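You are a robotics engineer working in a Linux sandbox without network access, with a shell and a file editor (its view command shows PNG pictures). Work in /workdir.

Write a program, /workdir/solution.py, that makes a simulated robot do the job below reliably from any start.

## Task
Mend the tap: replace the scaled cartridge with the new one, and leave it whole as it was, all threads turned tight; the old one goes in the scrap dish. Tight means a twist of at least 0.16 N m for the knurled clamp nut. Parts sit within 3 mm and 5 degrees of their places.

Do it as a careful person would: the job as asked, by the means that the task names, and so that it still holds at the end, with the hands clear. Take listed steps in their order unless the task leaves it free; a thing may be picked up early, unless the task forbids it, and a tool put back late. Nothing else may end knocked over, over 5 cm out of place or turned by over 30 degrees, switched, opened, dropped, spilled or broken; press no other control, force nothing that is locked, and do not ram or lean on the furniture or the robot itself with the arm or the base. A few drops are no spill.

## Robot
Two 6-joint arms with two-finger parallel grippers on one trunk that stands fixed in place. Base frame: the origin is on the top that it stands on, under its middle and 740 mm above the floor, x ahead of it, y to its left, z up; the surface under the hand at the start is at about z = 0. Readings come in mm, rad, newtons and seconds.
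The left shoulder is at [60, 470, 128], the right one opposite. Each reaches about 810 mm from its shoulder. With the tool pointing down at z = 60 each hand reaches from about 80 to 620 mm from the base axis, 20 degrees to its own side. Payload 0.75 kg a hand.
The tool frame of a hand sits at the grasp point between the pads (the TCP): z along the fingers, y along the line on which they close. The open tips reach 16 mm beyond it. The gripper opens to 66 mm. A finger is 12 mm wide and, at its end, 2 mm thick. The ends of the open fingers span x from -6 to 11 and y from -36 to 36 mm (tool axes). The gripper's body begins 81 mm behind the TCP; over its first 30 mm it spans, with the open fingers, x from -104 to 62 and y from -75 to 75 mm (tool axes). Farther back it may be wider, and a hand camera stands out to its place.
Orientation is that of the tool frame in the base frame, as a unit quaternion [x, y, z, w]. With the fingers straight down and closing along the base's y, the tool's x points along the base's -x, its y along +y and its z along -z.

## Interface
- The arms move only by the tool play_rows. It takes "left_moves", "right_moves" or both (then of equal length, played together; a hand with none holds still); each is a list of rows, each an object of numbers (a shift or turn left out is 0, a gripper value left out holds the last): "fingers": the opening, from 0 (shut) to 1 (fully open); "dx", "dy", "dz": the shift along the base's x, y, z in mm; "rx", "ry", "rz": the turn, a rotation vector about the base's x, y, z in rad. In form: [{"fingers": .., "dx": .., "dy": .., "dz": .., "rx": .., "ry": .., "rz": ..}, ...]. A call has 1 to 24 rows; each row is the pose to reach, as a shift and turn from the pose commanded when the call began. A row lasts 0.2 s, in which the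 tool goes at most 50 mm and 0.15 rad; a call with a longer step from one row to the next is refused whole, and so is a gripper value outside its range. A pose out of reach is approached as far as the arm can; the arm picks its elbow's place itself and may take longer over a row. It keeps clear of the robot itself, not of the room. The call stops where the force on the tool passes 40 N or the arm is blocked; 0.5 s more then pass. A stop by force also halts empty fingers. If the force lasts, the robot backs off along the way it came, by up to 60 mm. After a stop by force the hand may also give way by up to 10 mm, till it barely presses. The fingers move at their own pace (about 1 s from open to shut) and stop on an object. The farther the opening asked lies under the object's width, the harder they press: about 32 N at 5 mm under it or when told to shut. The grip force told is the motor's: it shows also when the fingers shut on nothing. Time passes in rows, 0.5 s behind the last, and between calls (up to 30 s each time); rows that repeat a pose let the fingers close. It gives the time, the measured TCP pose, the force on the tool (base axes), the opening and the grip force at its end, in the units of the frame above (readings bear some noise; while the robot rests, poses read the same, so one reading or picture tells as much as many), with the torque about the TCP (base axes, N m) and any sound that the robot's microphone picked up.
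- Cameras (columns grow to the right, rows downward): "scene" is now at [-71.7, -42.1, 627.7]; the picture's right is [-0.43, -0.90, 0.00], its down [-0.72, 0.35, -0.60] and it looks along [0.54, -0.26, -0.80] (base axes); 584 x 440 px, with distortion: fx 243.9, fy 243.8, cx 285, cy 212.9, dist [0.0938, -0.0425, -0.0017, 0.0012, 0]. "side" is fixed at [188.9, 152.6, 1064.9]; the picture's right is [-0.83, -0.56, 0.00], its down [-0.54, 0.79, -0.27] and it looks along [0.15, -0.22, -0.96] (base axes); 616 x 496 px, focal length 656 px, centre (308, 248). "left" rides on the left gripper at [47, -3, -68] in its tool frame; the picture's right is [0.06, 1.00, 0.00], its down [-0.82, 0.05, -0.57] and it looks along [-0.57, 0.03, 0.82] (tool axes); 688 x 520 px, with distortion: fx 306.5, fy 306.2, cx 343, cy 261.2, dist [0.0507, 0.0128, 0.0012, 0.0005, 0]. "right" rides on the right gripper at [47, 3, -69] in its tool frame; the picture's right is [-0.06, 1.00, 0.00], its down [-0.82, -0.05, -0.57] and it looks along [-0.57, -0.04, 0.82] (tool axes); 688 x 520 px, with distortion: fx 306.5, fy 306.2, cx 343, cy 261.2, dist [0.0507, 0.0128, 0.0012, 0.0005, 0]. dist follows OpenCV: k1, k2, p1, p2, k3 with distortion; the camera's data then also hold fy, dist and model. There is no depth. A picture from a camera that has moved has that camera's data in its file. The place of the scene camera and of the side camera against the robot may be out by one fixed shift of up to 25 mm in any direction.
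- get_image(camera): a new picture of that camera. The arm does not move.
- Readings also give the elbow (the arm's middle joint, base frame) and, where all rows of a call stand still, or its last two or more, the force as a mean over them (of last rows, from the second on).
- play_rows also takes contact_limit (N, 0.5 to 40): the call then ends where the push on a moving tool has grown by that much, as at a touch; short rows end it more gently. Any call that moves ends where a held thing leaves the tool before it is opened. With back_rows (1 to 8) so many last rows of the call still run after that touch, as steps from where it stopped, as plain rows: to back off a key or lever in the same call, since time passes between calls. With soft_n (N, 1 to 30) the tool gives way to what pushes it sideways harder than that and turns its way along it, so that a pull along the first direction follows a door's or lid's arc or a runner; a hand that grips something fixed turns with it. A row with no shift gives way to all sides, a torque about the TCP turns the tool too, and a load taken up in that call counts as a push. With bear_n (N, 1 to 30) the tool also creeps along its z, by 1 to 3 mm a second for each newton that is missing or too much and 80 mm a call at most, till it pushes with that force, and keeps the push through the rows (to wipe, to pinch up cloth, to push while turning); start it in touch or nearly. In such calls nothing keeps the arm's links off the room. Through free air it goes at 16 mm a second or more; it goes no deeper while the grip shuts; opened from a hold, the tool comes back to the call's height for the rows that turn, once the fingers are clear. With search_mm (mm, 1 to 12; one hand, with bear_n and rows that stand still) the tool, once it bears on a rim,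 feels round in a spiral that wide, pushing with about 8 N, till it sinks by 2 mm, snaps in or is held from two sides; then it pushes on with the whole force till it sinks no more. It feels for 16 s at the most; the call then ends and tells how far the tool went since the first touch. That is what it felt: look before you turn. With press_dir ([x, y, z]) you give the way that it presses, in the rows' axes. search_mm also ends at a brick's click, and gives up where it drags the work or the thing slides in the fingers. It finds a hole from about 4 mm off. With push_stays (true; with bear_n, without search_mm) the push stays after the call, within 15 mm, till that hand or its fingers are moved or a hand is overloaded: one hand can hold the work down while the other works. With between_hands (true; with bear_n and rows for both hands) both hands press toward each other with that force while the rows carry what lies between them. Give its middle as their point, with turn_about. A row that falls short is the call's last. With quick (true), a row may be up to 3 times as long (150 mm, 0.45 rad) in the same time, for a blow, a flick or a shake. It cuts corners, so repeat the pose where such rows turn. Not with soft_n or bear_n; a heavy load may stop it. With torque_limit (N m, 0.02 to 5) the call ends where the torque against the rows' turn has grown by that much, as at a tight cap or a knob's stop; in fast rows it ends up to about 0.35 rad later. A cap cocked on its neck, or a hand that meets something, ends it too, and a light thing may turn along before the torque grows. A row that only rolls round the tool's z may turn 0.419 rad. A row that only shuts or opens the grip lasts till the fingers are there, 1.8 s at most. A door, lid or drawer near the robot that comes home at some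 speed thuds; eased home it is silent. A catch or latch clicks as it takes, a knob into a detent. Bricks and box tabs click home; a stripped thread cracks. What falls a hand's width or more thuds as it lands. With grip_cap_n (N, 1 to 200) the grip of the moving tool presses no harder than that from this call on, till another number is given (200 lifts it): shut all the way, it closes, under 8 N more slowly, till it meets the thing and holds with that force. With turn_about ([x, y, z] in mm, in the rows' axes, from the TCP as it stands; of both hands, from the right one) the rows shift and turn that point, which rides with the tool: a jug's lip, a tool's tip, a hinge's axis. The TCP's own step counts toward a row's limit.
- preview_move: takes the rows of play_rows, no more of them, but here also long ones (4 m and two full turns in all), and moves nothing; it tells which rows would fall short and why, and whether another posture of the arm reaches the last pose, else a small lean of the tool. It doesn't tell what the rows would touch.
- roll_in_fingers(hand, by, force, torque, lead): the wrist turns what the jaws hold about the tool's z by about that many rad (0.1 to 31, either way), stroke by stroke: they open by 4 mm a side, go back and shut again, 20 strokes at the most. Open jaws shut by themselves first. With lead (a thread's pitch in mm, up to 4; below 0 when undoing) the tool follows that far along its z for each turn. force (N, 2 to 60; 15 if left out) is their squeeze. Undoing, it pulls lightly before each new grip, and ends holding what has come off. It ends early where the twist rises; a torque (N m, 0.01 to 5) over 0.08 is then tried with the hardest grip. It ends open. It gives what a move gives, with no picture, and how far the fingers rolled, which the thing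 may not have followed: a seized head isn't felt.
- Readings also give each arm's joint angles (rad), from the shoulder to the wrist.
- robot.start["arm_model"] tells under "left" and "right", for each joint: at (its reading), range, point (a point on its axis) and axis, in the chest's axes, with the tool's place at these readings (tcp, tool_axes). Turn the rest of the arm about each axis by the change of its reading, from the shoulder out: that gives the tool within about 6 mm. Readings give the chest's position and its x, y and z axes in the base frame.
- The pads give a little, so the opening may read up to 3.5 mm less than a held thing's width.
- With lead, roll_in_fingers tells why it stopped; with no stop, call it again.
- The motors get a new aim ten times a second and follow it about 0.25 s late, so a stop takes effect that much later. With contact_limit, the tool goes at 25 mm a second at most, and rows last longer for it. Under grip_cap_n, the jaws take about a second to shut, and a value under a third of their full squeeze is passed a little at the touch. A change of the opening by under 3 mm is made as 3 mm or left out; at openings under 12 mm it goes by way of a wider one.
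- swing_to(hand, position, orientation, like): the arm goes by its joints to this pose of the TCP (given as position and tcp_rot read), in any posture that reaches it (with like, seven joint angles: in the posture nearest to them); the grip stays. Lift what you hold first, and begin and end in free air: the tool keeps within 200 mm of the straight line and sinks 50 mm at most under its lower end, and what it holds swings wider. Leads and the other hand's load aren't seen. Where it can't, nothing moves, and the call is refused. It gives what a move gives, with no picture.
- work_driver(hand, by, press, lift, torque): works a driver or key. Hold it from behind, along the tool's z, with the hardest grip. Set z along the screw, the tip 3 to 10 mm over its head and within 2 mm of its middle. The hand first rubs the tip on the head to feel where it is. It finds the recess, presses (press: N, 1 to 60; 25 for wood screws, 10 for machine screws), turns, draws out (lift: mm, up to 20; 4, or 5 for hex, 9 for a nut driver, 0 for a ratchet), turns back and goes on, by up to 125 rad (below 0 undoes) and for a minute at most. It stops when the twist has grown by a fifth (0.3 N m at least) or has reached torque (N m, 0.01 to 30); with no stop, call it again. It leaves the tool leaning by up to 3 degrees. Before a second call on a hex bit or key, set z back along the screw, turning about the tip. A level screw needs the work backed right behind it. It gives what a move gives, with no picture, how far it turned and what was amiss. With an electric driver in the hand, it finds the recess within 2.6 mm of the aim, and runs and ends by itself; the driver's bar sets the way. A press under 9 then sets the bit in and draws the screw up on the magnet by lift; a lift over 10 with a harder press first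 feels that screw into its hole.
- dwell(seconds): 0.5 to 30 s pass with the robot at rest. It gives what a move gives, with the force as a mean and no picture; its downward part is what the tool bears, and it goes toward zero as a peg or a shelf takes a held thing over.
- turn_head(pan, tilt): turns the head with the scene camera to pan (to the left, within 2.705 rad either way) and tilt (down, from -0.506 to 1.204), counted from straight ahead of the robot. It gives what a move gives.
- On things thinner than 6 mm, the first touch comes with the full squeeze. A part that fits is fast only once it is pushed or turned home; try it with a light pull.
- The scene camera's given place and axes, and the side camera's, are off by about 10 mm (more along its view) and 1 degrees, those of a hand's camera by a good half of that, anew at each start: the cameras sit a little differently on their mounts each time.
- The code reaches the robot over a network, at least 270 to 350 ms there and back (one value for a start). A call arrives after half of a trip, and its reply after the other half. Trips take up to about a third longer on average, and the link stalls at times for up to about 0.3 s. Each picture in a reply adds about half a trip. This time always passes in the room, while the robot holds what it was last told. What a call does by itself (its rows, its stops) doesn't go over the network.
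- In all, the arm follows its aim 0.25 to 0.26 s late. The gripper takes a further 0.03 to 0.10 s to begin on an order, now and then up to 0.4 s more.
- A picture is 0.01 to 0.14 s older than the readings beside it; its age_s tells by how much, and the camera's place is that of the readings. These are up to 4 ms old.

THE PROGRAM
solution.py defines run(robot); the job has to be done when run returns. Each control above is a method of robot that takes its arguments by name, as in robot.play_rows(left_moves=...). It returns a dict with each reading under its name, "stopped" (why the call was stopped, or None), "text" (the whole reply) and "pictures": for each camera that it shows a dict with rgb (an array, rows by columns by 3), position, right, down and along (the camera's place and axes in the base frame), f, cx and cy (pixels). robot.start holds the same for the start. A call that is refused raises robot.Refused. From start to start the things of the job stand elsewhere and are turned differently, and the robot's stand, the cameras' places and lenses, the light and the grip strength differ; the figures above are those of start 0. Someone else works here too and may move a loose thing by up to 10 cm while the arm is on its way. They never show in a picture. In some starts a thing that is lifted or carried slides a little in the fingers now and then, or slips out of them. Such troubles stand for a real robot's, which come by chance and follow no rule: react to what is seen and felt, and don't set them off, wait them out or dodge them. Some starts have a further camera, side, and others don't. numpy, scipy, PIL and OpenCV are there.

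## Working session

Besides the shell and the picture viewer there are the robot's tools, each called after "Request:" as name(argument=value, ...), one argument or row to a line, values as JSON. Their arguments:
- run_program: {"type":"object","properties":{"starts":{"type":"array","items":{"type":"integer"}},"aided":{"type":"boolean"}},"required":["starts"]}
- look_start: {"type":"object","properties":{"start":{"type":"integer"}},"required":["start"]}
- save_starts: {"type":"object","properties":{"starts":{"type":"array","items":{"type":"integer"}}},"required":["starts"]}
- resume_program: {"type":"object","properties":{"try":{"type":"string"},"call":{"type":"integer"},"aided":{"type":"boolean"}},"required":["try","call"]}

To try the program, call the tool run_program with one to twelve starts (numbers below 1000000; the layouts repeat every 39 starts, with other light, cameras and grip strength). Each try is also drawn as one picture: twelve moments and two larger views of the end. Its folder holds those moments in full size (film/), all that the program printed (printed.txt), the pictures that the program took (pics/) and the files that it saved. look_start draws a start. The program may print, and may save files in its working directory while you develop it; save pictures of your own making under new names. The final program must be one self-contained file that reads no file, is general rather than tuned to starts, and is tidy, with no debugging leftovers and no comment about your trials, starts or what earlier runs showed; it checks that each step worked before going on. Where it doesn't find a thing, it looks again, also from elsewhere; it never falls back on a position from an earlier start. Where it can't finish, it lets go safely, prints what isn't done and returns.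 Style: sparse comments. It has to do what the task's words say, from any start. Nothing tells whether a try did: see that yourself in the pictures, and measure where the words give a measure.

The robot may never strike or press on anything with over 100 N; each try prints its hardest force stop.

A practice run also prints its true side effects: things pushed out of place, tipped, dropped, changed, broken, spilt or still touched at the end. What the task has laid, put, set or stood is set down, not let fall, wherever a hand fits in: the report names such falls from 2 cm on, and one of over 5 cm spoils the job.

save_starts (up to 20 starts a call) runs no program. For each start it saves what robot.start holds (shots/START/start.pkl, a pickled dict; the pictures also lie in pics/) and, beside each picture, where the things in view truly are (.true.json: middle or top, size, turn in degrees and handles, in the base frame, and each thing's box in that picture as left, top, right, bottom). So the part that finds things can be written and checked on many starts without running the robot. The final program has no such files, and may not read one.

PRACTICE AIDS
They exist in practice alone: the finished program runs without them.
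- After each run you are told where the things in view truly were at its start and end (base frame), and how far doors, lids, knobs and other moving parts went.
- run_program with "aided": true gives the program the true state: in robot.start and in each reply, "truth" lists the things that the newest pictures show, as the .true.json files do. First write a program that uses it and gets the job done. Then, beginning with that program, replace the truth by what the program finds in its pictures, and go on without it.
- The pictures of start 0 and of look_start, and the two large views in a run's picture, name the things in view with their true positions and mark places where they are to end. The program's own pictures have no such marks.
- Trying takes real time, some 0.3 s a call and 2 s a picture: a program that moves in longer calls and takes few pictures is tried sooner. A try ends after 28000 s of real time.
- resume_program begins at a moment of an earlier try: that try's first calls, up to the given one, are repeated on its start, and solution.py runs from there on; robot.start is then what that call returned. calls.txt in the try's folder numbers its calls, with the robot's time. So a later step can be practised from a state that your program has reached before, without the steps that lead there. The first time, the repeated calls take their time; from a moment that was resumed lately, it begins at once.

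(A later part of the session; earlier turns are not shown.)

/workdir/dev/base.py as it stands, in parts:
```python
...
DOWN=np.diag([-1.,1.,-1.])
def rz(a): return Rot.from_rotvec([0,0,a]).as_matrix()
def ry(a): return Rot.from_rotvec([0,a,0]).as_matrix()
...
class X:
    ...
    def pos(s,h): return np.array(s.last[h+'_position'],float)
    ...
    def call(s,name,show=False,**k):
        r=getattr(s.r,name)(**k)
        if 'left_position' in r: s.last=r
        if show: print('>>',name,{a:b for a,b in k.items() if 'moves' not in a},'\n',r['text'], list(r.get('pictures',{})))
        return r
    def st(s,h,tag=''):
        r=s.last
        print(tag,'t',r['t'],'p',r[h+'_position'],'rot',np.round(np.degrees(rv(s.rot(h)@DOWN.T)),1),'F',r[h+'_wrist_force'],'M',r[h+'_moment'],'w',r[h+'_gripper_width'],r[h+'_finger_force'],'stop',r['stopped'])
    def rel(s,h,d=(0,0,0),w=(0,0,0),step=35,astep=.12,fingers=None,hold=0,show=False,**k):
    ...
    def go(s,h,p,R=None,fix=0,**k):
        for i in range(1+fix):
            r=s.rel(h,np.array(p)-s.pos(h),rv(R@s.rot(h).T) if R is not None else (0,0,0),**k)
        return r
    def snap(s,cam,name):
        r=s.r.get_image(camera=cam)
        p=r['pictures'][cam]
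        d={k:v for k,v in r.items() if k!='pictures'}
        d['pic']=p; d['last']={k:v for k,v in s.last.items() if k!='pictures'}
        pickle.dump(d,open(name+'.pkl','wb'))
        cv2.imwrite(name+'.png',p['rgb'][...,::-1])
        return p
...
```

Request:
run_program(
  starts=[0],
  aided=true,
)

```text
start 0: the program ran to its end; ended at 28 s after 18 calls; force stops 0; side effects: none; picture: runs/003_start0/film.png
truly, at the start (base frame, mm): mixer tap body middle [327.0, -35.0, 62.0], turned -96.0 degrees; new cartridge middle [447.0, 86.0, 45.0], turned 37.0 degrees; chrome shroud middle [324.0, -67.0, 129.0], turned -96.0 degrees; tap lever middle [328.0, -32.0, 179.0], turned -96.0 degrees; scrap dish top [285.0, -200.0, 12.0], turned -90.0 degrees; scrap dish middle [285.0, -200.0, 19.0], turned -90.0 degrees; blue pyjama top middle [360.0, 542.0, 36.0], its own corners (two of the hem, then the upper outer ends) [[355.0, 621.0, 5.0], [364.0, 549.0, 5.0], [261.0, 492.0, 5.0], [436.0, 596.0, 5.0]], the middle of its top edge [338.0, 458.0, 9.0], 20% lying open; washing tub middle [350.0, 545.0, 42.0], turned 180.0 degrees; green work board middle [365.0, 50.0, 4.0], turned -90.0 degrees; peg tray middle [340.0, -460.0, 15.0], turned -90.0 degrees; peg middle [225.0, -450.0, 8.0], turned -100.0 degrees
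truly, at the end (base frame, mm): mixer tap body middle [327.0, -35.0, 62.0], turned -96.0 degrees; new cartridge middle [447.0, 86.0, 45.0], turned 37.0 degrees; chrome shroud middle [324.0, -67.0, 129.0], turned -96.0 degrees; tap lever middle [328.0, -32.0, 179.0], turned -96.0 degrees; scrap dish top [285.0, -200.0, 12.0], turned -90.0 degrees; green work board middle [365.0, 50.0, 4.0], turned -90.0 degrees; scrap dish middle [285.0, -200.0, 19.0], turned -90.0 degrees; blue pyjama top middle [360.0, 542.0, 36.0], its own corners (two of the hem, then the upper outer ends) [[355.0, 621.0, 5.0], [364.0, 549.0, 5.0], [261.0, 492.0, 5.0], [436.0, 596.0, 5.0]], the middle of its top edge [338.0, 458.0, 9.0], 20% lying open; washing tub middle [350.0, 545.0, 42.0], turned 180.0 degrees; leaflet middle [639.0, 82.0, 133.0], turned -90.0 degrees
ripper_width: 66.0
left_finger_force: 0.0
left_joint angles: [0.291, -0.321, 0.0, 1.646, 0.012, 1.812, 0.293]
left_elbow: [23.1, 480.8, 431.9]
right_position: [323.5, -68.6, 257.2]
right_tcp_rot: [0.0, 1.0, -0.001, 0.0]
right_wrist_force: [-7.8, -13.0, -9.4]
right_mean force: [-8.68, -13.7, -8.6]
right_moment: [0.28, -0.01, 0.02]
right_gripper_width: 66.0
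right_finger_force: 0.1
right_joint angles: [0.99, 0.497, 0.0, 0.756, 0.0, 1.89, 0.99]
right_elbow: [167.0, -307.1, 362.8]
chest position: [0.1, 0.2, 128.0]
chest axes: [[1.0, 0.0, 0.0], [0.0, 1.0, 0.0], [0.0, 0.0, 1.0]]
head pan, tilt: [-0.445, 0.93] []
{'stopped': None, 'text': 'right hand would fall short: row 1 (row 1: the arm is stretched; short by 450.0 mm and 0.0 rad; no clear posture reaches the last pose from here)', 'right hand would fall short': 'row 1 (row 1: the arm is stretched; short by 450.0 mm and 0.0 rad; no clear posture reaches the last pose from here)', 'truth': [{'name': 'mixer tap body', 'centre': [327.0, -35.0, 62.0], 'size': [175.0, 120.0, 108.0], 'yaw': -96.0, 'tilt': 0, 'foot_top_z': [8.0, 116.0]}, {'name': 'new cartridge', 'centre': [447.0, 86.0, 45.0], 'size': [30.0, 30.0, 74.0], 'yaw': 37.0, 'tilt': 0, 'foot_top_z': [8.0, 82.0]}, {'name': 'chrome shroud', 'centre': [324.0, -67.0, 129.0], 'size': [52.0, 52.0, 61.0], 'yaw': -96.0, 'tilt': 0, 'foot_top_z': [98.0, 160.0]}, {'name': 'tap lever', 'centre': [328.0, -32.0, 179.0], 'size': [120.0, 48.0, 38.0], 'yaw': -96.0, 'tilt': 0, 'foot_top_z': [160.0, 198.0]}, {'name': 'scrap dish', 'top': [285.0, -200.0, 12.0], 'size': [100.0, 100.0], 'yaw': -90.0}, {'name': 'green work board', 'centre': [365.0, 50.0, 4.0], 'size': [680.0, 330.0, 8.0], 'yaw': -90.0, 'tilt': 0, 'foot_top_z': [0.0, 8.0]}, {'name': 'scrap dish', 'centre': [285.0, -200.0, 19.0], 'size': [110.0, 110.0, 22.0], 'yaw': -90.0, 'tilt': 0, 'foot_top_z': [8.0, 30.0]}, {'name': 'blue pyjama top', 'centre': [360.0, 542.0, 36.0], 'corners': [[307.0, 445.0, 28.0], [459.0, 612.0, 8.0], [411.0, 642.0, 8.0], [242.0, 494.0, 13.0]], 'top_z': 115.0, 'own_corners': [[355.0, 621.0, 5.0], [364.0, 549.0, 5.0], [261.0, 492.0, 5.0], [436.0, 596.0, 5.0]],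 'lies_open': 0.2, 'neck': [338.0, 458.0, 9.0]}, {'name': 'washing tub', 'centre': [350.0, 545.0, 42.0], 'size': [286.0, 216.0, 84.0], 'yaw': 180.0, 'tilt': 0, 'foot_top_z': [0.0, 84.0]}, {'name': 'leaflet', 'centre': [639.0, 82.0, 133.0], 'size': [420.0, 193.0, 265.0], 'yaw': -90.0, 'tilt': 0, 'foot_top_z': [0.0, 265.0]}], 'pictures': {}}
```

```bash
cd /workdir/runs/003_start0; ls . pics film; head -c 3500 printed.txt; cat calls.txt | cut -c1-200; python3 - <<'E'
import cv2,numpy as np
ims=[cv2.rotate(cv2.imread(f'{n}.png'),cv2.ROTATE_180) for n in ('leaf1','leaf2','leaf3','cart1')]
cv2.imwrite('/workdir/dev/m.png',np.vstack([np.hstack(ims[:2]),np.hstack(ims[2:])]))
E
```

```text
.:
calls.txt
cart1.pkl
cart1.png
film
film.png
leaf1.pkl
leaf1.png
leaf2.pkl
leaf2.png
leaf3.pkl
leaf3.png
pics
printed.txt
solution.py
tap1.pkl
tap1.png

film:
00_0s.png
01_5s.png
02_5s.png
03_10s.png
04_10s.png
05_17s.png
06_17s.png
07_23s.png
08_23s.png
09_26s.png
10_26s.png
11_28s.png

pics:
000_left.json
000_left.png
000_right.json
000_right.png
000_scene.json
000_scene.png
000_side.json
000_side.png
004_left.json
004_left.png
006_left.json
006_left.png
009_left.json
009_left.png
014_left.json
014_left.png
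019_right.json
019_right.png
020_scene.json
020_scene.png
['stopped', 'text', 't', 'left_position', 'left_tcp_rot', 'left_wrist_force', 'left_moment', 'left_gripper_width', 'left_finger_force', 'left_joint angles', 'left_elbow', 'right_position', 'right_tcp_rot', 'right_wrist_force', 'right_moment', 'right_gripper_width', 'right_finger_force', 'right_joint angles', 'right_elbow', 'chest position', 'chest axes', 'head pan, tilt', 'truth', 'pictures', 'arm_model']
>> play_rows {} 
 t: 2.6
left_position: [398.8, 201.9, 295.7]
left_tcp_rot: [0.002, 1.0, 0.005, -0.004]
left_wrist_force: [-10.7, 7.2, -9.7]
left_moment: [-0.19, -0.15, -0.01]
left_gripper_width: 66.0
left_finger_force: 0.1
left_joint angles: [0.67, 0.326, 0.0, 0.895, -0.002, 1.932, 0.665]
left_elbow: [179.9, 375.1, 392.9]
right_position: [300.2, -185.9, 313.2]
right_tcp_rot: [-0.002, 1.0, -0.006, -0.004]
right_wrist_force: [1.1, 1.8, 1.6]
right_moment: [0.0, 0.13, 0.04]
right_gripper_width: 66.0
right_finger_force: 0.2
right_joint angles: [0.869, 0.101, 0.0, 1.157, -0.002, 1.897, 0.866]
right_elbow: [118.1, -402.0, 421.1]
left joints allow a turn about the tool's z of: [3.665, -2.269]
chest position: [0.1, 0.2, 128.0]
chest axes: [[1.0, 0.0, 0.0], [0.0, 1.0, 0.0], [0.0, 0.0, 1.0]]
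head pan, tilt: [-0.445, 0.93] []
 t 5.1 p [470.4, 129.9, 202.8] rot [ -0.5 -51.8   0.4] F [1.7, -1.8, 4.0] M [0.09, 0.11, 0.18] w 66.0 0.1 stop None
 t 7.6 p [489.3, -11.9, 213.0] rot [  0.8 -51.7  -0.9] F [-9.5, 16.0, -4.3] M [-0.06, -0.17, -0.11] w 66.0 0.1 stop None
 t 10.2 p [498.0, 139.5, 133.7] rot [  0.5 -50.6   0.5] F [8.7, -9.8, -2.0] M [0.06, 0.1, 0.19] w 66.0 0.1 stop None
 t 12.5 p [501.3, 137.2, 245.2] rot [  0.1 -51.6  -1.1] F [1.8, -0.6, -4.9] M [-0.09, -0.15, -0.18] w 66.0 0.1 stop None
 t 17.4 p [436.8, 93.1, 117.9] rot [0.7 0.9 0. ] F [-11.8, 11.4, -2.3] M [0.26, 0.12, -0.04] w 66.0 0.0 stop None
 t 19.6 p [442.7, 85.4, 197.4] rot [-0.1  0.   0. ] F [-4.3, 4.1, -0.1] M [-0.05, -0.16, -0.04] w 66.0 0.1 stop None
 t 24.7 p [323.1, -69.0, 256.8] rot [-0.2  0.1  0. ] F [-9.4, -12.6, -7.7] M [0.27, -0.05, 0.08] w 66.0 0.0 stop None
taken ['stopped', 'text', 'taken', 'truth', 'pictures']
>> dwell {'seconds': 1} 
 t: 27.8
left_position: [302.8, 394.7, 304.8]
left_tcp_rot: [-0.001, 1.0, -0.007, 0.002]
left_wrist_force: [7.6, -3.2, 4.7]
left_mean force: [7.02, -2.78, 4.69]
left_moment: [-0.01, -0.27, 0.03]
left_gripper_width: 66.0
left_finger_force: 0.0
left_joint angles: [0.291, -0.321, 0.0, 1.646, 0.012, 1.812, 0.293]
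left_elbow: [23.1, 480.8, 431.9]
right_position: [323.5, -68.6, 257.2]
right_tcp_rot: [0.0, 1.0, -0.001, 0.0]
right_wrist_force: [-7.8, -13.0, -9.4]
right_mean force: [-8.68, -13.7, -8.6]
right_moment: [0.28, -0.01, 0.02]
right_gripper_width: 66.0
right_finger_force: 0.1
right_joint angles: [0.99, 0.497, 0.0, 0.756, 0.0, 1.89, 0.99]
right_elbow: [167.0, -307.1, 362.8]
chest position: [0.1, 0.2, 128.0]
chest axes: [[1.0, 0.0, 0.0], [0.0, 1.0, 0.0], [0.0, 0.0, 1.0]]
head pan, tilt: [-0.445, 0.93] []
{'stopped': None, 'text': 'right hand would fall short: row 1 (row 1: the arm is stretched; short by 450.0 mm and 0.0 rad; no clear posture reaches the last pose from here)', 'right hand would fall short': 'row 1 (row 1: the arm is stretched; short by 450.0 mm and 0.0 rad; no clear posture reaches the last pose from here)', 'truth': [{'name': 'mixer tap body', 'centre': [327.0, -35.0, 62.0], 'size': [175.0, 120.0, 108.0], 'yaw': -96.0, 'tilt': 0, 'foot_top_z': [8.0, 116.0]}, {'name': 'new cartridge', 'centre': [447.0, 86.0, 45.0], 'size': 1 2.6 s play_rows
2 5.1 s play_rows
3 5.5 s get_image
4 7.6 s play_rows
5 8.0 s get_image
6 10.2 s play_rows
7 10.6 s get_image
8 12.5 s play_rows
9 15.0 s play_rows
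10 17.4 s play_rows
11 17.8 s get_image
12 19.6 s play_rows
13 23.0 s play_rows
14 24.7 s play_rows
15 25.1 s get_image
16 25.7 s get_image
17 27.8 s dwell
18 28.3 s preview_move
```

View /workdir/dev/m.png

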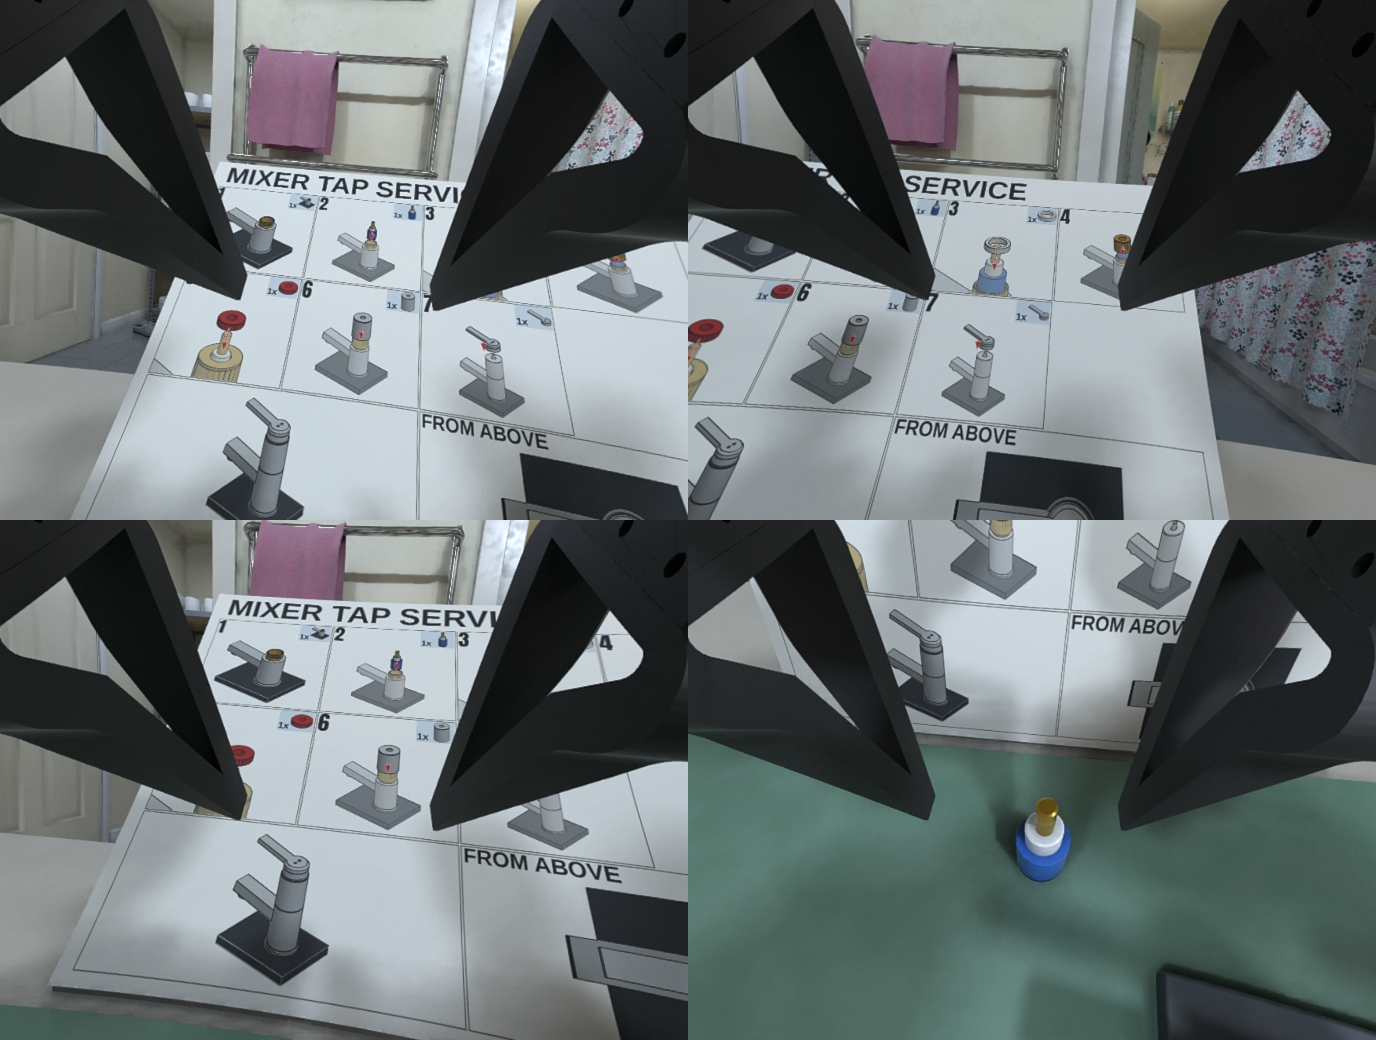

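```bash
cd /workdir; cat > dev/e1.py <<'E'
def run(robot):
    x=X(robot)
    h='left'
    x.go(h,[400,250,300],DOWN,fingers=1)
    R=ry(-1.25)@DOWN
    x.go(h,[500,250,220],R); x.st(h)
    for i,(y,z,xx) in enumerate([(235,240,625),(135,240,625),(235,175,590),(135,175,590),(30,175,590),(130,90,530)]):
        x.go(h,[xx,y,z],R); x.st(h)
        x.snap(h,f'leaf{i}')
    x.go(h,[500,250,220],R); x.st(h)
    x.go(h,[300,400,300],DOWN)
    h='right'
    x.go(h,[480,-200,250],R); x.st(h)
    for i,(y,z,xx) in enumerate([(30,240,625),(-70,240,625),(-20,90,530)]):
        x.go(h,[xx,y,z],R); x.st(h)
        x.snap(h,f'leaf{i+6}')
E
cat dev/base.py dev/e1.py > solution.py
```

```text
(no output)
```

Request:
run_program(
  starts=[0],
)

```text
start 0: the program ran to its end; ended at 36 s after 23 calls; force stops 0; side effects: none; picture: runs/004_start0/film.png
truly, at the start (base frame, mm): mixer tap body middle [327.0, -35.0, 62.0], turned -96.0 degrees; new cartridge middle [447.0, 86.0, 45.0], turned 37.0 degrees; chrome shroud middle [324.0, -67.0, 129.0], turned -96.0 degrees; tap lever middle [328.0, -32.0, 179.0], turned -96.0 degrees; scrap dish top [285.0, -200.0, 12.0], turned -90.0 degrees; scrap dish middle [285.0, -200.0, 19.0], turned -90.0 degrees; blue pyjama top middle [360.0, 542.0, 36.0], its own corners (two of the hem, then the upper outer ends) [[355.0, 621.0, 5.0], [364.0, 549.0, 5.0], [261.0, 492.0, 5.0], [436.0, 596.0, 5.0]], the middle of its top edge [338.0, 458.0, 9.0], 20% lying open; washing tub middle [350.0, 545.0, 42.0], turned 180.0 degrees; green work board middle [365.0, 50.0, 4.0], turned -90.0 degrees; peg tray middle [340.0, -460.0, 15.0], turned -90.0 degrees; peg middle [225.0, -450.0, 8.0], turned -100.0 degrees
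truly, at the end (base frame, mm): mixer tap body middle [327.0, -35.0, 62.0], turned -96.0 degrees; new cartridge middle [447.0, 86.0, 45.0], turned 37.0 degrees; chrome shroud middle [324.0, -67.0, 129.0], turned -96.0 degrees; tap lever middle [328.0, -32.0, 179.0], turned -96.0 degrees; scrap dish top [285.0, -200.0, 12.0], turned -90.0 degrees; leaflet middle [639.0, 82.0, 133.0], turned -90.0 degrees; green work board middle [365.0, 50.0, 4.0], turned -90.0 degrees; blue pyjama top middle [360.0, 542.0, 36.0], its own corners (two of the hem, then the upper outer ends) [[355.0, 621.0, 5.0], [364.0, 549.0, 5.0], [261.0, 492.0, 5.0], [436.0, 596.0, 5.0]], the middle of its top edge [338.0, 458.0, 9.0], 20% lying open; washing tub middle [350.0, 545.0, 42.0], turned 180.0 degrees; scrap dish middle [285.0, -200.0, 19.0], turned -90.0 degrees
 t 5.3 p [500.7, 250.5, 222.0] rot [ -0.6 -71.8   0.6] F [2.4, -0.6, 3.7] M [-0.11, 0.13, -0.18] w 66.0 0.1 stop None
 t 7.0 p [622.8, 232.9, 233.0] rot [  0.5 -71.4  -1.1] F [-8.8, 4.2, -0.6] M [0.11, -0.05, 0.27] w 66.0 0.0 stop None
 t 9.3 p [624.1, 134.1, 239.4] rot [  0.  -71.4  -0.5] F [-9.7, 8.5, -0.7] M [-0.12, 0.02, -0.23] w 66.0 0.1 stop None
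 t 11.6 p [593.4, 235.5, 168.4] rot [  0.  -71.    0.4] F [10.0, -7.7, -3.0] M [-0.01, -0.1, 0.25] w 66.0 0.2 stop None
 t 13.8 p [588.2, 136.1, 182.8] rot [ -0.2 -72.3  -0.4] F [-7.1, 7.9, 0.3] M [0.0, 0.01, -0.24] w 66.0 0.1 stop None
 t 16.3 p [590.7, 30.9, 172.0] rot [  0.2 -72.    0.1] F [-10.1, 13.9, -0.1] M [-0.07, -0.05, -0.27] w 66.0 0.1 stop None
 t 18.9 p [529.1, 128.2, 84.9] rot [  0.7 -70.8  -0.1] F [7.8, -9.2, -5.8] M [0.01, -0.04, 0.16] w 66.0 0.1 stop None
 t 21.8 p [502.3, 249.1, 227.3] rot [ -0.5 -72.    0.2] F [7.5, -7.6, -1.0] M [0.0, -0.03, 0.27] w 66.0 0.0 stop None
 t 28.1 p [478.1, -201.6, 252.6] rot [  0.6 -71.3   0.1] F [0.3, 0.7, 3.4] M [-0.02, 0.08, -0.31] w 66.0 0.1 stop None
 t 30.6 p [604.7, -8.7, 233.9] rot [ -0.5 -71.9   1. ] F [-1.2, -3.6, 0.4] M [-0.02, -0.22, 0.22] w 66.0 0.2 stop None
 t 32.7 p [626.0, -70.5, 219.3] rot [ -1.1 -70.    0.1] F [16.0, 16.9, 0.8] M [0.03, 0.19, -0.17] w 66.0 0.1 stop None
 t 35.2 p [555.3, -35.3, 147.6] rot [  1.5 -72.5  -1.3] F [0.1, 0.7, 0.2] M [-0.15, -0.13, -0.2] w 66.0 0.1 stop stopped in row 5 (right hand): the arm was blocked (forearm on something outside); the commanded pose is now the measured one
```

```bash
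cd /workdir/runs/004_start0; python3 - <<'E'
import cv2,numpy as np
ims=[cv2.rotate(cv2.imread(f'leaf{n}.png'),cv2.ROTATE_180)[130:,60:628] for n in (0,1,2,3,4,5,6,7,8)]
cv2.imwrite('/workdir/dev/m.png',np.vstack([np.hstack(ims[:3]),np.hstack(ims[3:6]),np.hstack(ims[6:])]))
E
```

```text
(no output)
```

View /workdir/dev/m.png

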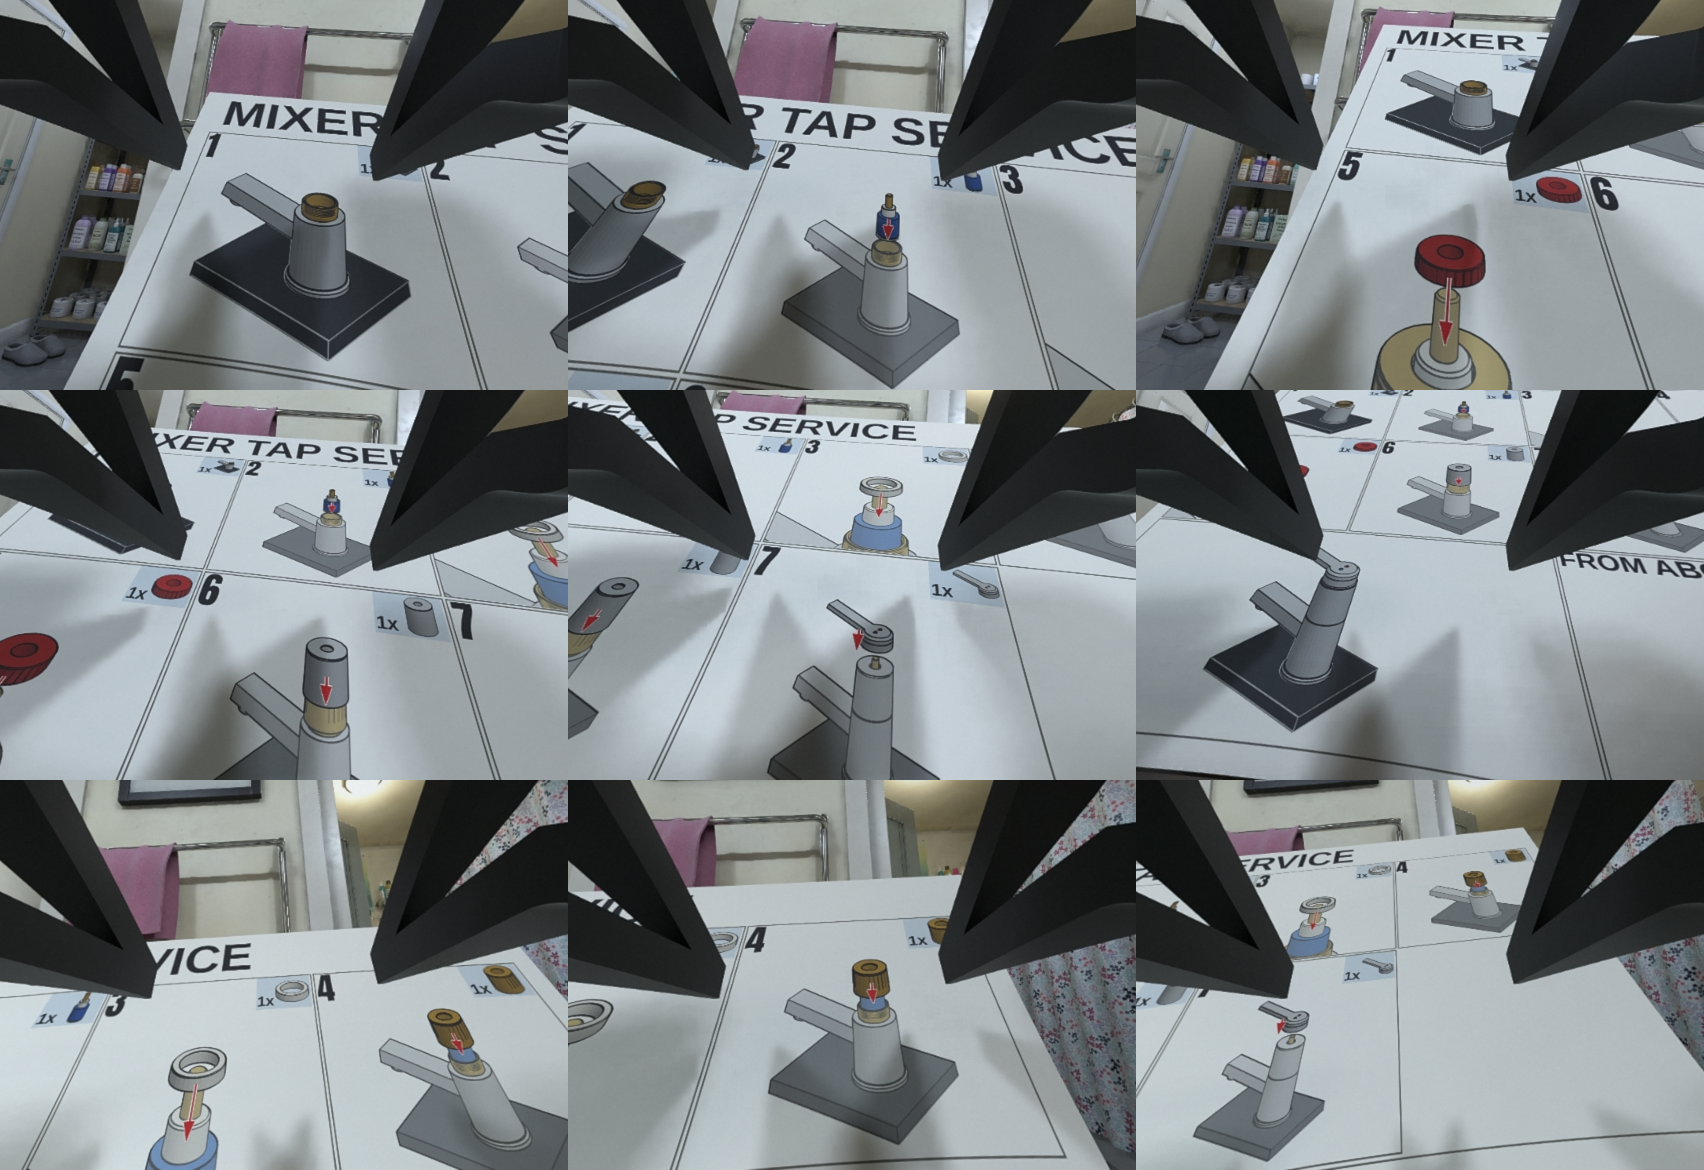

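```bash
cd /workdir; cat > dev/e1.py <<'E'
def run(robot):
    x=X(robot)
    h='right'
    A=np.array([324,-67,0.])
    hd=np.arctan2(403,264)
    k=0
    for yaw,tilt,back,z in [(hd,0,0,260),(hd,0,60,220),(hd,0.5,80,190),(hd,.9,80,150),(hd,0,120,130),(0,0,60,220),(0,0.5,80,190),(0,0.9,80,130),(np.pi/2,0,0,230),(np.pi/2,0,100,200)]:
        u=np.array([np.cos(yaw),np.sin(yaw),0])
        p=A-back*u+[0,0,z]
        R=rz(yaw)@ry(-tilt)@DOWN
        if k in (5,8):
            x.go(h,x.pos(h)*[1,1,0]+[0,0,260])
            x.go(h,p*[1,1,0]+[0,0,260],R)
        x.go(h,p,R,hold=2); x.st(h)
        x.snap(h,f'v{k}'); k+=1
    x.go(h,[300,-300,200],DOWN)
    for f in (0,.25,.5,.75,1):
        x.rel(h,fingers=f,hold=3);x.st(h)
        x.snap(h,f'f{int(f*100)}')
E
cat dev/base.py dev/e1.py > solution.py
```

```text
(no output)
```

Request:
run_program(
  starts=[0],
)

```text
start 0: the program ran to its end; ended at 57 s after 35 calls; force stops 0; side effects: none; picture: runs/005_start0/film.png
truly, at the start (base frame, mm): mixer tap body middle [327.0, -35.0, 62.0], turned -96.0 degrees; new cartridge middle [447.0, 86.0, 45.0], turned 37.0 degrees; chrome shroud middle [324.0, -67.0, 129.0], turned -96.0 degrees; tap lever middle [328.0, -32.0, 179.0], turned -96.0 degrees; scrap dish top [285.0, -200.0, 12.0], turned -90.0 degrees; scrap dish middle [285.0, -200.0, 19.0], turned -90.0 degrees; blue pyjama top middle [360.0, 542.0, 36.0], its own corners (two of the hem, then the upper outer ends) [[355.0, 621.0, 5.0], [364.0, 549.0, 5.0], [261.0, 492.0, 5.0], [436.0, 596.0, 5.0]], the middle of its top edge [338.0, 458.0, 9.0], 20% lying open; washing tub middle [350.0, 545.0, 42.0], turned 180.0 degrees; green work board middle [365.0, 50.0, 4.0], turned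 -90.0 degrees; peg tray middle [340.0, -460.0, 15.0], turned -90.0 degrees; peg middle [225.0, -450.0, 8.0], turned -100.0 degrees
truly, at the end (base frame, mm): mixer tap body middle [327.0, -35.0, 62.0], turned -96.0 degrees; new cartridge middle [447.0, 86.0, 45.0], turned 37.0 degrees; chrome shroud middle [324.0, -67.0, 129.0], turned -96.0 degrees; tap lever middle [328.0, -32.0, 179.0], turned -96.0 degrees; scrap dish top [285.0, -200.0, 12.0], turned -90.0 degrees; scrap dish middle [285.0, -200.0, 19.0], turned -90.0 degrees; peg tray middle [340.0, -460.0, 15.0], turned -90.0 degrees; peg middle [225.0, -450.0, 8.0], turned -100.0 degrees; blue pyjama top middle [360.0, 542.0, 36.0], its own corners (two of the hem, then the upper outer ends) [[355.0, 621.0, 5.0], [364.0, 549.0, 5.0], [261.0, 492.0, 5.0], [436.0, 596.0, 5.0]], the middle of its top edge [338.0, 458.0, 9.0], 20% lying open; washing tub middle [350.0, 545.0, 42.0], turned 180.0 degrees; green work board middle [365.0, 50.0, 4.0], turned -90.0 degrees
 t 3.0 p [324.1, -68.4, 258.7] rot [ 0.1  0.6 56.2] F [-9.1, -12.4, -7.3] M [0.01, -0.18, -0.05] w 66.0 0.1 stop None
 t 5.6 p [292.0, -114.4, 214.2] rot [ 0.   1.  57.1] F [9.2, 11.6, 2.8] M [-0.16, 0.22, 0.01] w 66.0 0.0 stop None
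 t 8.6 p [278.8, -136.8, 193.1] rot [ 14.4 -26.8  55.8] F [5.4, 7.2, 1.6] M [-0.22, 0.16, 0.02] w 66.0 0.1 stop None
 t 11.2 p [277.8, -133.1, 153.1] rot [ 25.5 -47.2  53. ] F [3.2, 4.2, 0.2] M [-0.18, 0.19, -0.08] w 66.0 0.0 stop None
 t 14.8 p [258.1, -169.6, 132.0] rot [ 0.1 -0.6 56.7] F [-5.5, -6.8, -2.2] M [0.2, -0.2, 0.0] w 66.0 0.1 stop None
 t 21.6 p [264.3, -64.4, 212.1] rot [-1.   0.3  0.1] F [6.7, 14.7, 4.4] M [-0.27, -0.02, -0.03] w 66.0 0.1 stop None
 t 24.4 p [242.2, -67.1, 191.9] rot [  0.2 -28.6   0.7] F [1.7, 13.3, 1.5] M [-0.24, 0.19, -0.14] w 66.0 0.0 stop None
 t 27.1 p [245.5, -70.8, 138.6] rot [  1.2 -51.9  -0.1] F [0.2, 0.4, 3.5] M [-0.05, 0.1, -0.17] w 66.0 0.1 stop None
 t 35.2 p [325.7, -66.2, 220.1] rot [ 0.1  1.7 90. ] F [11.3, 16.8, 5.9] M [-0.15, 0.22, -0.03] w 66.0 0.1 stop None
 t 37.6 p [322.2, -165.5, 204.1] rot [ 0.1 -0.5 90.5] F [7.8, 10.0, 4.9] M [-0.23, 0.14, -0.03] w 66.0 0.0 stop None
 t 44.4 p [301.9, -301.1, 206.1] rot [-1.6 -0.5  0.2] F [6.2, 5.9, 2.2] M [0.09, -0.12, 0.05] w 0.0 23.3 stop None
 t 47.5 p [302.0, -301.3, 206.2] rot [-1.6 -0.5  0.2] F [-1.1, -2.0, -0.5] M [0.2, -0.05, -0.02] w 16.1 0.0 stop None
 t 50.4 p [302.3, -301.0, 206.2] rot [-1.5 -0.6  0.2] F [3.4, 1.9, 3.7] M [-0.19, 0.16, 0.0] w 33.1 0.1 stop None
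 t 53.4 p [302.3, -301.1, 206.2] rot [-1.6 -0.6  0.2] F [-1.8, -1.3, -1.4] M [0.21, -0.09, -0.02] w 49.0 0.0 stop None
 t 56.1 p [302.4, -301.1, 206.2] rot [-1.6 -0.6  0.2] F [-1.0, -0.6, -0.8] M [0.19, -0.09, 0.02] w 66.0 0.0 stop None
```

```bash
cd /workdir; cat > dev/mont.py <<'E'
import sys,cv2,numpy as np
# usage: mont.py cols scale [crop x0,y0,x1,y1|-] files...
cols=int(sys.argv[1]);sc=float(sys.argv[2]);crop=sys.argv[3];fs=sys.argv[4:]
ims=[]
for f in fs:
    im=cv2.imread(f)
    if crop!='-':
        a,b,c,d=map(int,crop.split(','));im=im[b:d,a:c]
    im=cv2.resize(im,None,fx=sc,fy=sc,interpolation=cv2.INTER_CUBIC if sc>1 else cv2.INTER_AREA)
    cv2.putText(im,f.split('/')[-1][:-4],(3,14),0,.5,(0,255,255),1)
    ims.append(im)
H=max(i.shape[0] for i in ims);W=max(i.shape[1] for i in ims)
ims=[cv2.copyMakeBorder(i,0,H-i.shape[0],0,W-i.shape[1],0) for i in ims]
while len(ims)%cols: ims.append(ims[0]*0)
cv2.imwrite('/workdir/dev/m.png',np.vstack([np.hstack(ims[i:i+cols]) for i in range(0,len(ims),cols)]))
E
cd runs/005_start0; python3 ../../dev/mont.py 3 1 90,0,600,330 v[0-9].png f0.png f50.png
```

```text
(no output)
```

View /workdir/dev/m.png

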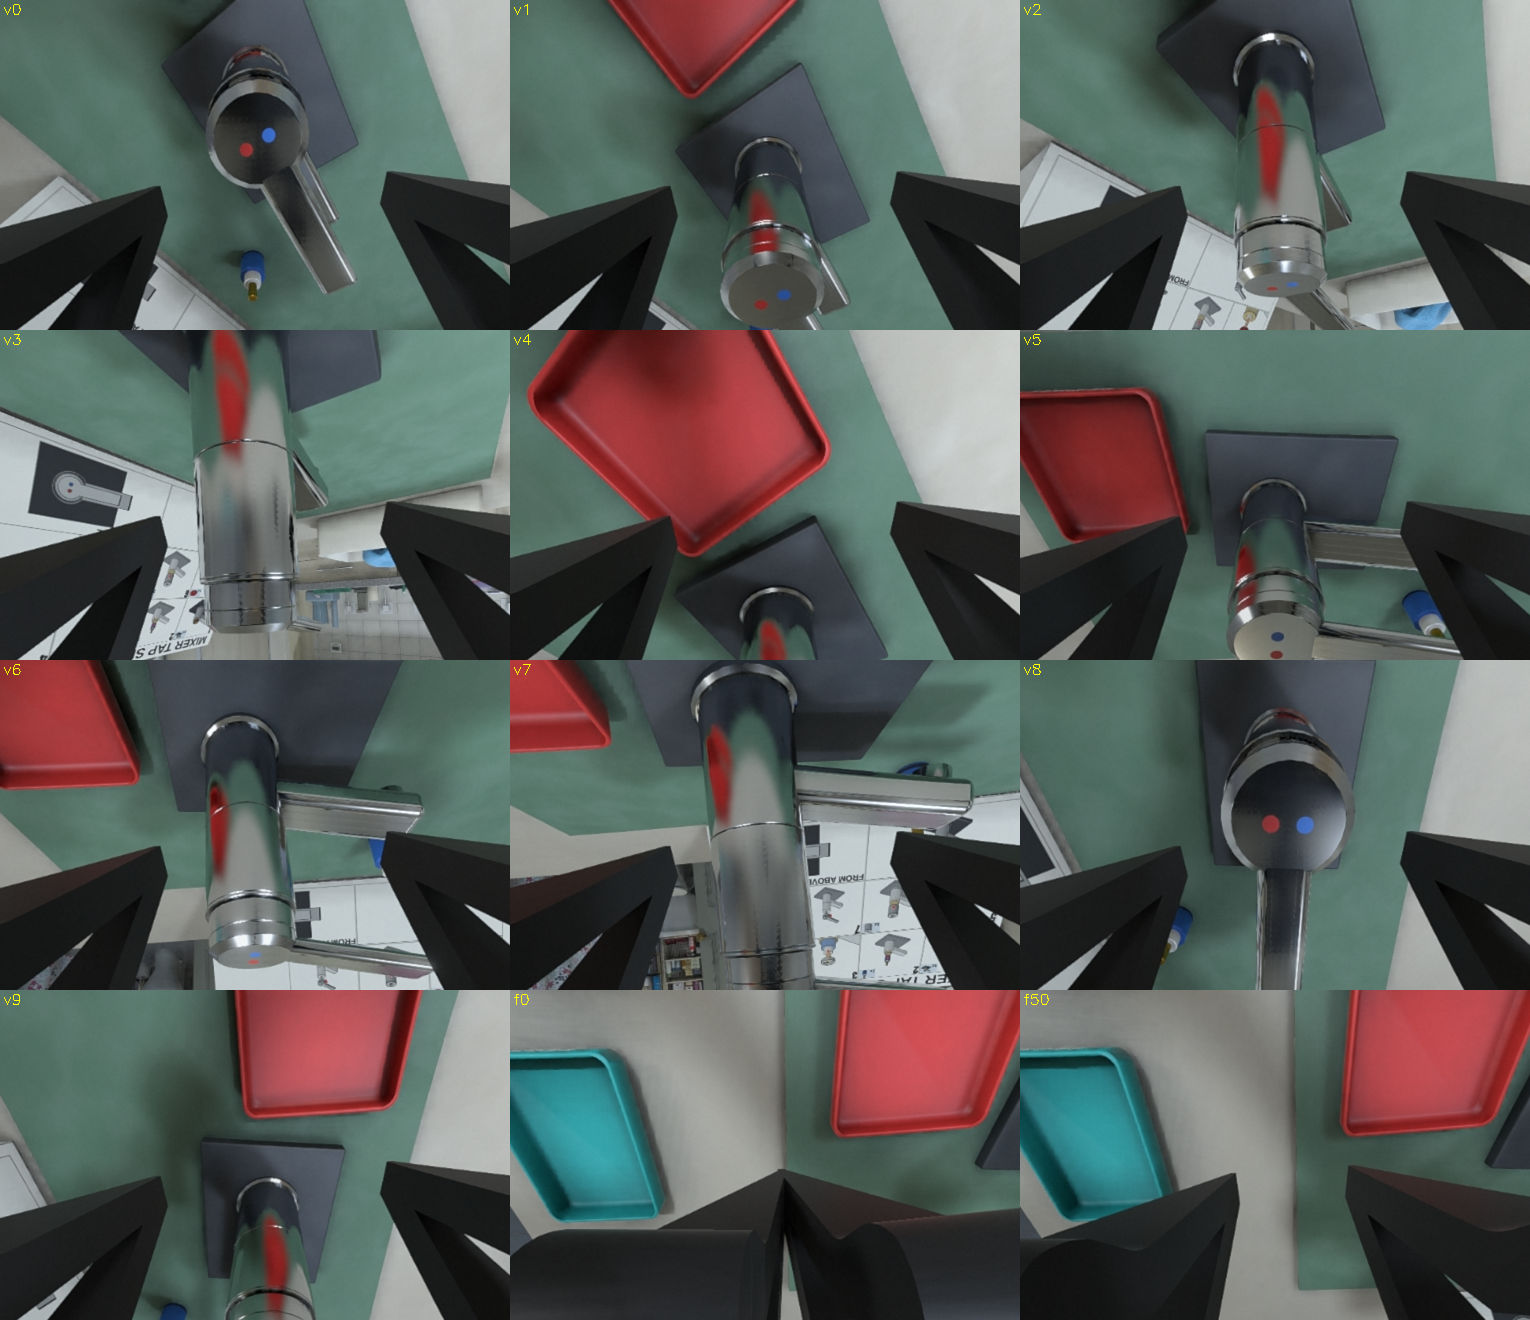

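```bash
cd /workdir; cat >> dev/base.py <<'E'
def pose(yaw,tilt=0): return rz(yaw)@ry(-tilt)@DOWN
SKIP=('dish','board','tub','peg','pyjama','leaflet')
def tr(r):
    for t in r.get('truth',[]):
        if not any(k in t['name'] for k in SKIP): print('     T',t['name'],t['centre'],t['size'],t['yaw'],t['tilt'],t['foot_top_z'])
E
cat > dev/e1.py <<'E'
def run(robot):
    x=X(robot)
    h='right'
    A=np.array([324,-67,0.])
    Z=np.array([0,0,1.])
    a=np.radians(-64); u=np.array([np.cos(a),np.sin(a),0])
    x.go('left',A-200*u+Z*250,pose(a,1.0))
    x.go('left',A-115*u+Z*150,pose(a,1.0),hold=2);x.st('left')
    def snap(n):
        x.snap('left',n+'_L'); x.snap('right',n+'_R')
    R=pose(np.radians(84))
    x.go(h,A+Z*240,R,hold=2,fix=1);x.st(h)
    x.go(h,A+Z*178,R,hold=2,step=10,fix=1);x.st(h)
    snap('a')
    x.rel(h,fingers=0,hold=3,show=False);x.st(h,'grip')
    for i in range(6):
        x.rel(h,[0,0,8],step=2,hold=2);x.st(h,'lift')
    snap('b');tr(x.call('dwell',seconds=.5))
    x.rel(h,[0,0,20]);x.st(h)
    x.go(h,[440,-200,230],R);x.st(h)
    x.go(h,[440,-200,50],R);x.st(h)
    x.rel(h,[0,0,-35],step=2,contact_limit=8);x.st(h,'down')
    x.snap('right','c_R');tr(x.call('dwell',seconds=.5))
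    x.rel(h,fingers=1,hold=3);x.st(h,'open')
    x.rel(h,[0,0,60]);x.st(h)
    x.snap('right','d_R');tr(x.call('dwell',seconds=.5))
    R=pose(np.radians(57))
    x.go(h,[400,-200,240],R);x.st(h)
    x.go(h,A+Z*220,R,hold=2,fix=1);x.st(h)
    snap('e');tr(x.call('dwell',seconds=.5))
    x.go(h,A+Z*145,R,hold=2,step=10,fix=1);x.st(h)
    snap('f')
    x.rel(h,fingers=0,hold=3,show=False);x.st(h,'grip')
    for i in range(6):
        x.rel(h,[0,0,6*(i+1)],step=3,hold=2);x.st(h,'lift')
    snap('g');tr(x.call('dwell',seconds=.5))
E
cat dev/base.py dev/e1.py > solution.py
```

```text
(no output)
```

Request:
run_program(
  starts=[0],
  aided=true,
)

```text
start 0: the program ran to its end; ended at 88 s after 48 calls; force stops 0; side effects: mixer shroud is still touched; picture: runs/006_start0/film.png
truly, at the start (base frame, mm): mixer tap body middle [327.0, -35.0, 62.0], turned -96.0 degrees; new cartridge middle [447.0, 86.0, 45.0], turned 37.0 degrees; chrome shroud middle [324.0, -67.0, 129.0], turned -96.0 degrees; tap lever middle [328.0, -32.0, 179.0], turned -96.0 degrees; scrap dish top [285.0, -200.0, 12.0], turned -90.0 degrees; scrap dish middle [285.0, -200.0, 19.0], turned -90.0 degrees; blue pyjama top middle [360.0, 542.0, 36.0], its own corners (two of the hem, then the upper outer ends) [[355.0, 621.0, 5.0], [364.0, 549.0, 5.0], [261.0, 492.0, 5.0], [436.0, 596.0, 5.0]], the middle of its top edge [338.0, 458.0, 9.0], 20% lying open; washing tub middle [350.0, 545.0, 42.0], turned 180.0 degrees; green work board middle [365.0, 50.0, 4.0], turned -90.0 degrees; peg tray middle [340.0, -460.0, 15.0], turned -90.0 degrees; peg middle [225.0, -450.0, 8.0], turned -100.0 degrees
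truly, at the end (base frame, mm): mixer tap body middle [328.0, -36.0, 62.0], turned -97.0 degrees; new cartridge middle [447.0, 86.0, 45.0], turned 37.0 degrees; heat limiter ring middle [324.0, -68.0, 153.0], turned -97.0 degrees; knurled clamp nut middle [324.0, -68.0, 125.0], turned -97.0 degrees; chrome shroud middle [321.0, -63.0, 262.0], turned -96.0 degrees; tap lever middle [440.0, -166.0, 27.0], turned -96.0 degrees; scaled cartridge middle [324.0, -68.0, 135.0], turned -97.0 degrees; scrap dish top [285.0, -200.0, 12.0], turned -90.0 degrees; green work board middle [365.0, 50.0, 4.0], turned -90.0 degrees; scrap dish middle [285.0, -200.0, 19.0], turned -90.0 degrees; leaflet middle [639.0, 82.0, 133.0], turned -90.0 degrees
.0, 61.0] -97.0 0 [98.0, 160.0]
     T tap lever [440.0, -166.0, 27.0] [120.0, 48.0, 38.0] -96.0 0 [8.0, 46.0]
     T scaled cartridge [324.0, -68.0, 135.0] [30.0, 30.0, 74.0] -97.0 0 [98.0, 172.0]
 t 54.5 p [406.2, -195.2, 237.6] rot [-1.   0.  57.4] F [1.3, 0.9, -3.7] M [0.19, -0.08, 0.07] w 65.8 0.0 stop None
 t 58.3 p [323.9, -66.7, 222.3] rot [ 0.2 -0.4 56.7] F [1.9, 1.7, 2.9] M [-0.27, 0.04, 0.02] w 65.8 0.1 stop None
     T mixer tap body [328.0, -36.0, 62.0] [175.0, 120.0, 108.0] -97.0 0 [8.0, 116.0]
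     T new cartridge [447.0, 86.0, 45.0] [30.0, 30.0, 74.0] 37.0 0 [8.0, 82.0]
     T heat limiter ring [324.0, -68.0, 153.0] [30.0, 29.0, 8.0] -97.0 0 [149.0, 157.0]
     T chrome shroud [324.0, -68.0, 129.0] [52.0, 52.0, 61.0] -97.0 0 [98.0, 160.0]
     T tap lever [440.0, -166.0, 27.0] [120.0, 48.0, 38.0] -96.0 0 [8.0, 46.0]
     T scaled cartridge [324.0, -68.0, 135.0] [30.0, 30.0, 74.0] -97.0 0 [98.0, 172.0]
 t 65.4 p [323.1, -67.2, 143.3] rot [ 0.1  0.5 57.1] F [-2.4, -3.0, -3.2] M [0.19, -0.19, -0.03] w 65.8 0.0 stop None
grip t 68.6 p [328.7, -70.2, 144.0] rot [-0.4  0.1 56.6] F [2.7, 1.5, -0.3] M [-0.15, -0.11, 0.02] w 50.6 31.8 stop None
lift t 70.3 p [327.7, -69.9, 148.1] rot [-0.4  0.4 56.7] F [-0.9, -3.2, -6.6] M [0.2, -0.17, 0.01] w 50.6 32.2 stop None
lift t 72.4 p [328.2, -69.6, 160.6] rot [-0.4  0.4 56.7] F [-2.0, -6.0, -5.9] M [0.23, -0.18, 0.05] w 50.6 31.8 stop None
lift t 74.9 p [328.5, -69.1, 178.2] rot [-0.4  0.4 56.7] F [-2.2, -6.7, -5.8] M [0.19, -0.14, 0.03] w 50.6 32.5 stop None
lift t 77.8 p [325.1, -66.3, 206.6] rot [ 0.  -0.1 57.1] F [-1.8, -3.7, -3.3] M [-0.04, -0.15, 0.04] w 50.6 32.4 stop None
lift t 81.1 p [324.8, -66.3, 240.6] rot [ 0.4 -0.6 57.2] F [-8.4, -13.3, -8.1] M [0.15, -0.26, -0.03] w 50.6 31.8 stop None
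lift t 84.9 p [325.5, -64.8, 276.7] rot [ 0.4 -0.6 57.2] F [-9.9, -14.3, -10.9] M [0.21, -0.23, -0.03] w 50.6 31.4 stop None
     T mixer tap body [328.0, -36.0, 62.0] [175.0, 120.0, 108.0] -97.0 0 [8.0, 116.0]
     T new cartridge [447.0, 86.0, 45.0] [30.0, 30.0, 74.0] 37.0 0 [8.0, 82.0]
     T heat limiter ring [324.0, -68.0, 153.0] [30.0, 29.0, 8.0] -97.0 0 [149.0, 157.0]
     T knurled clamp nut [324.0, -68.0, 125.0] [46.0, 46.0, 41.0] -97.0 0 [104.0, 145.0]
     T chrome shroud [321.0, -63.0, 262.0] [52.0, 52.0, 61.0] -96.0 1 [230.0, 293.0]
     T tap lever [440.0, -166.0, 27.0] [120.0, 48.0, 38.0] -96.0 0 [8.0, 46.0]
     T scaled cartridge [324.0, -68.0, 135.0] [30.0, 30.0, 74.0] -97.0 0 [98.0, 172.0]
```

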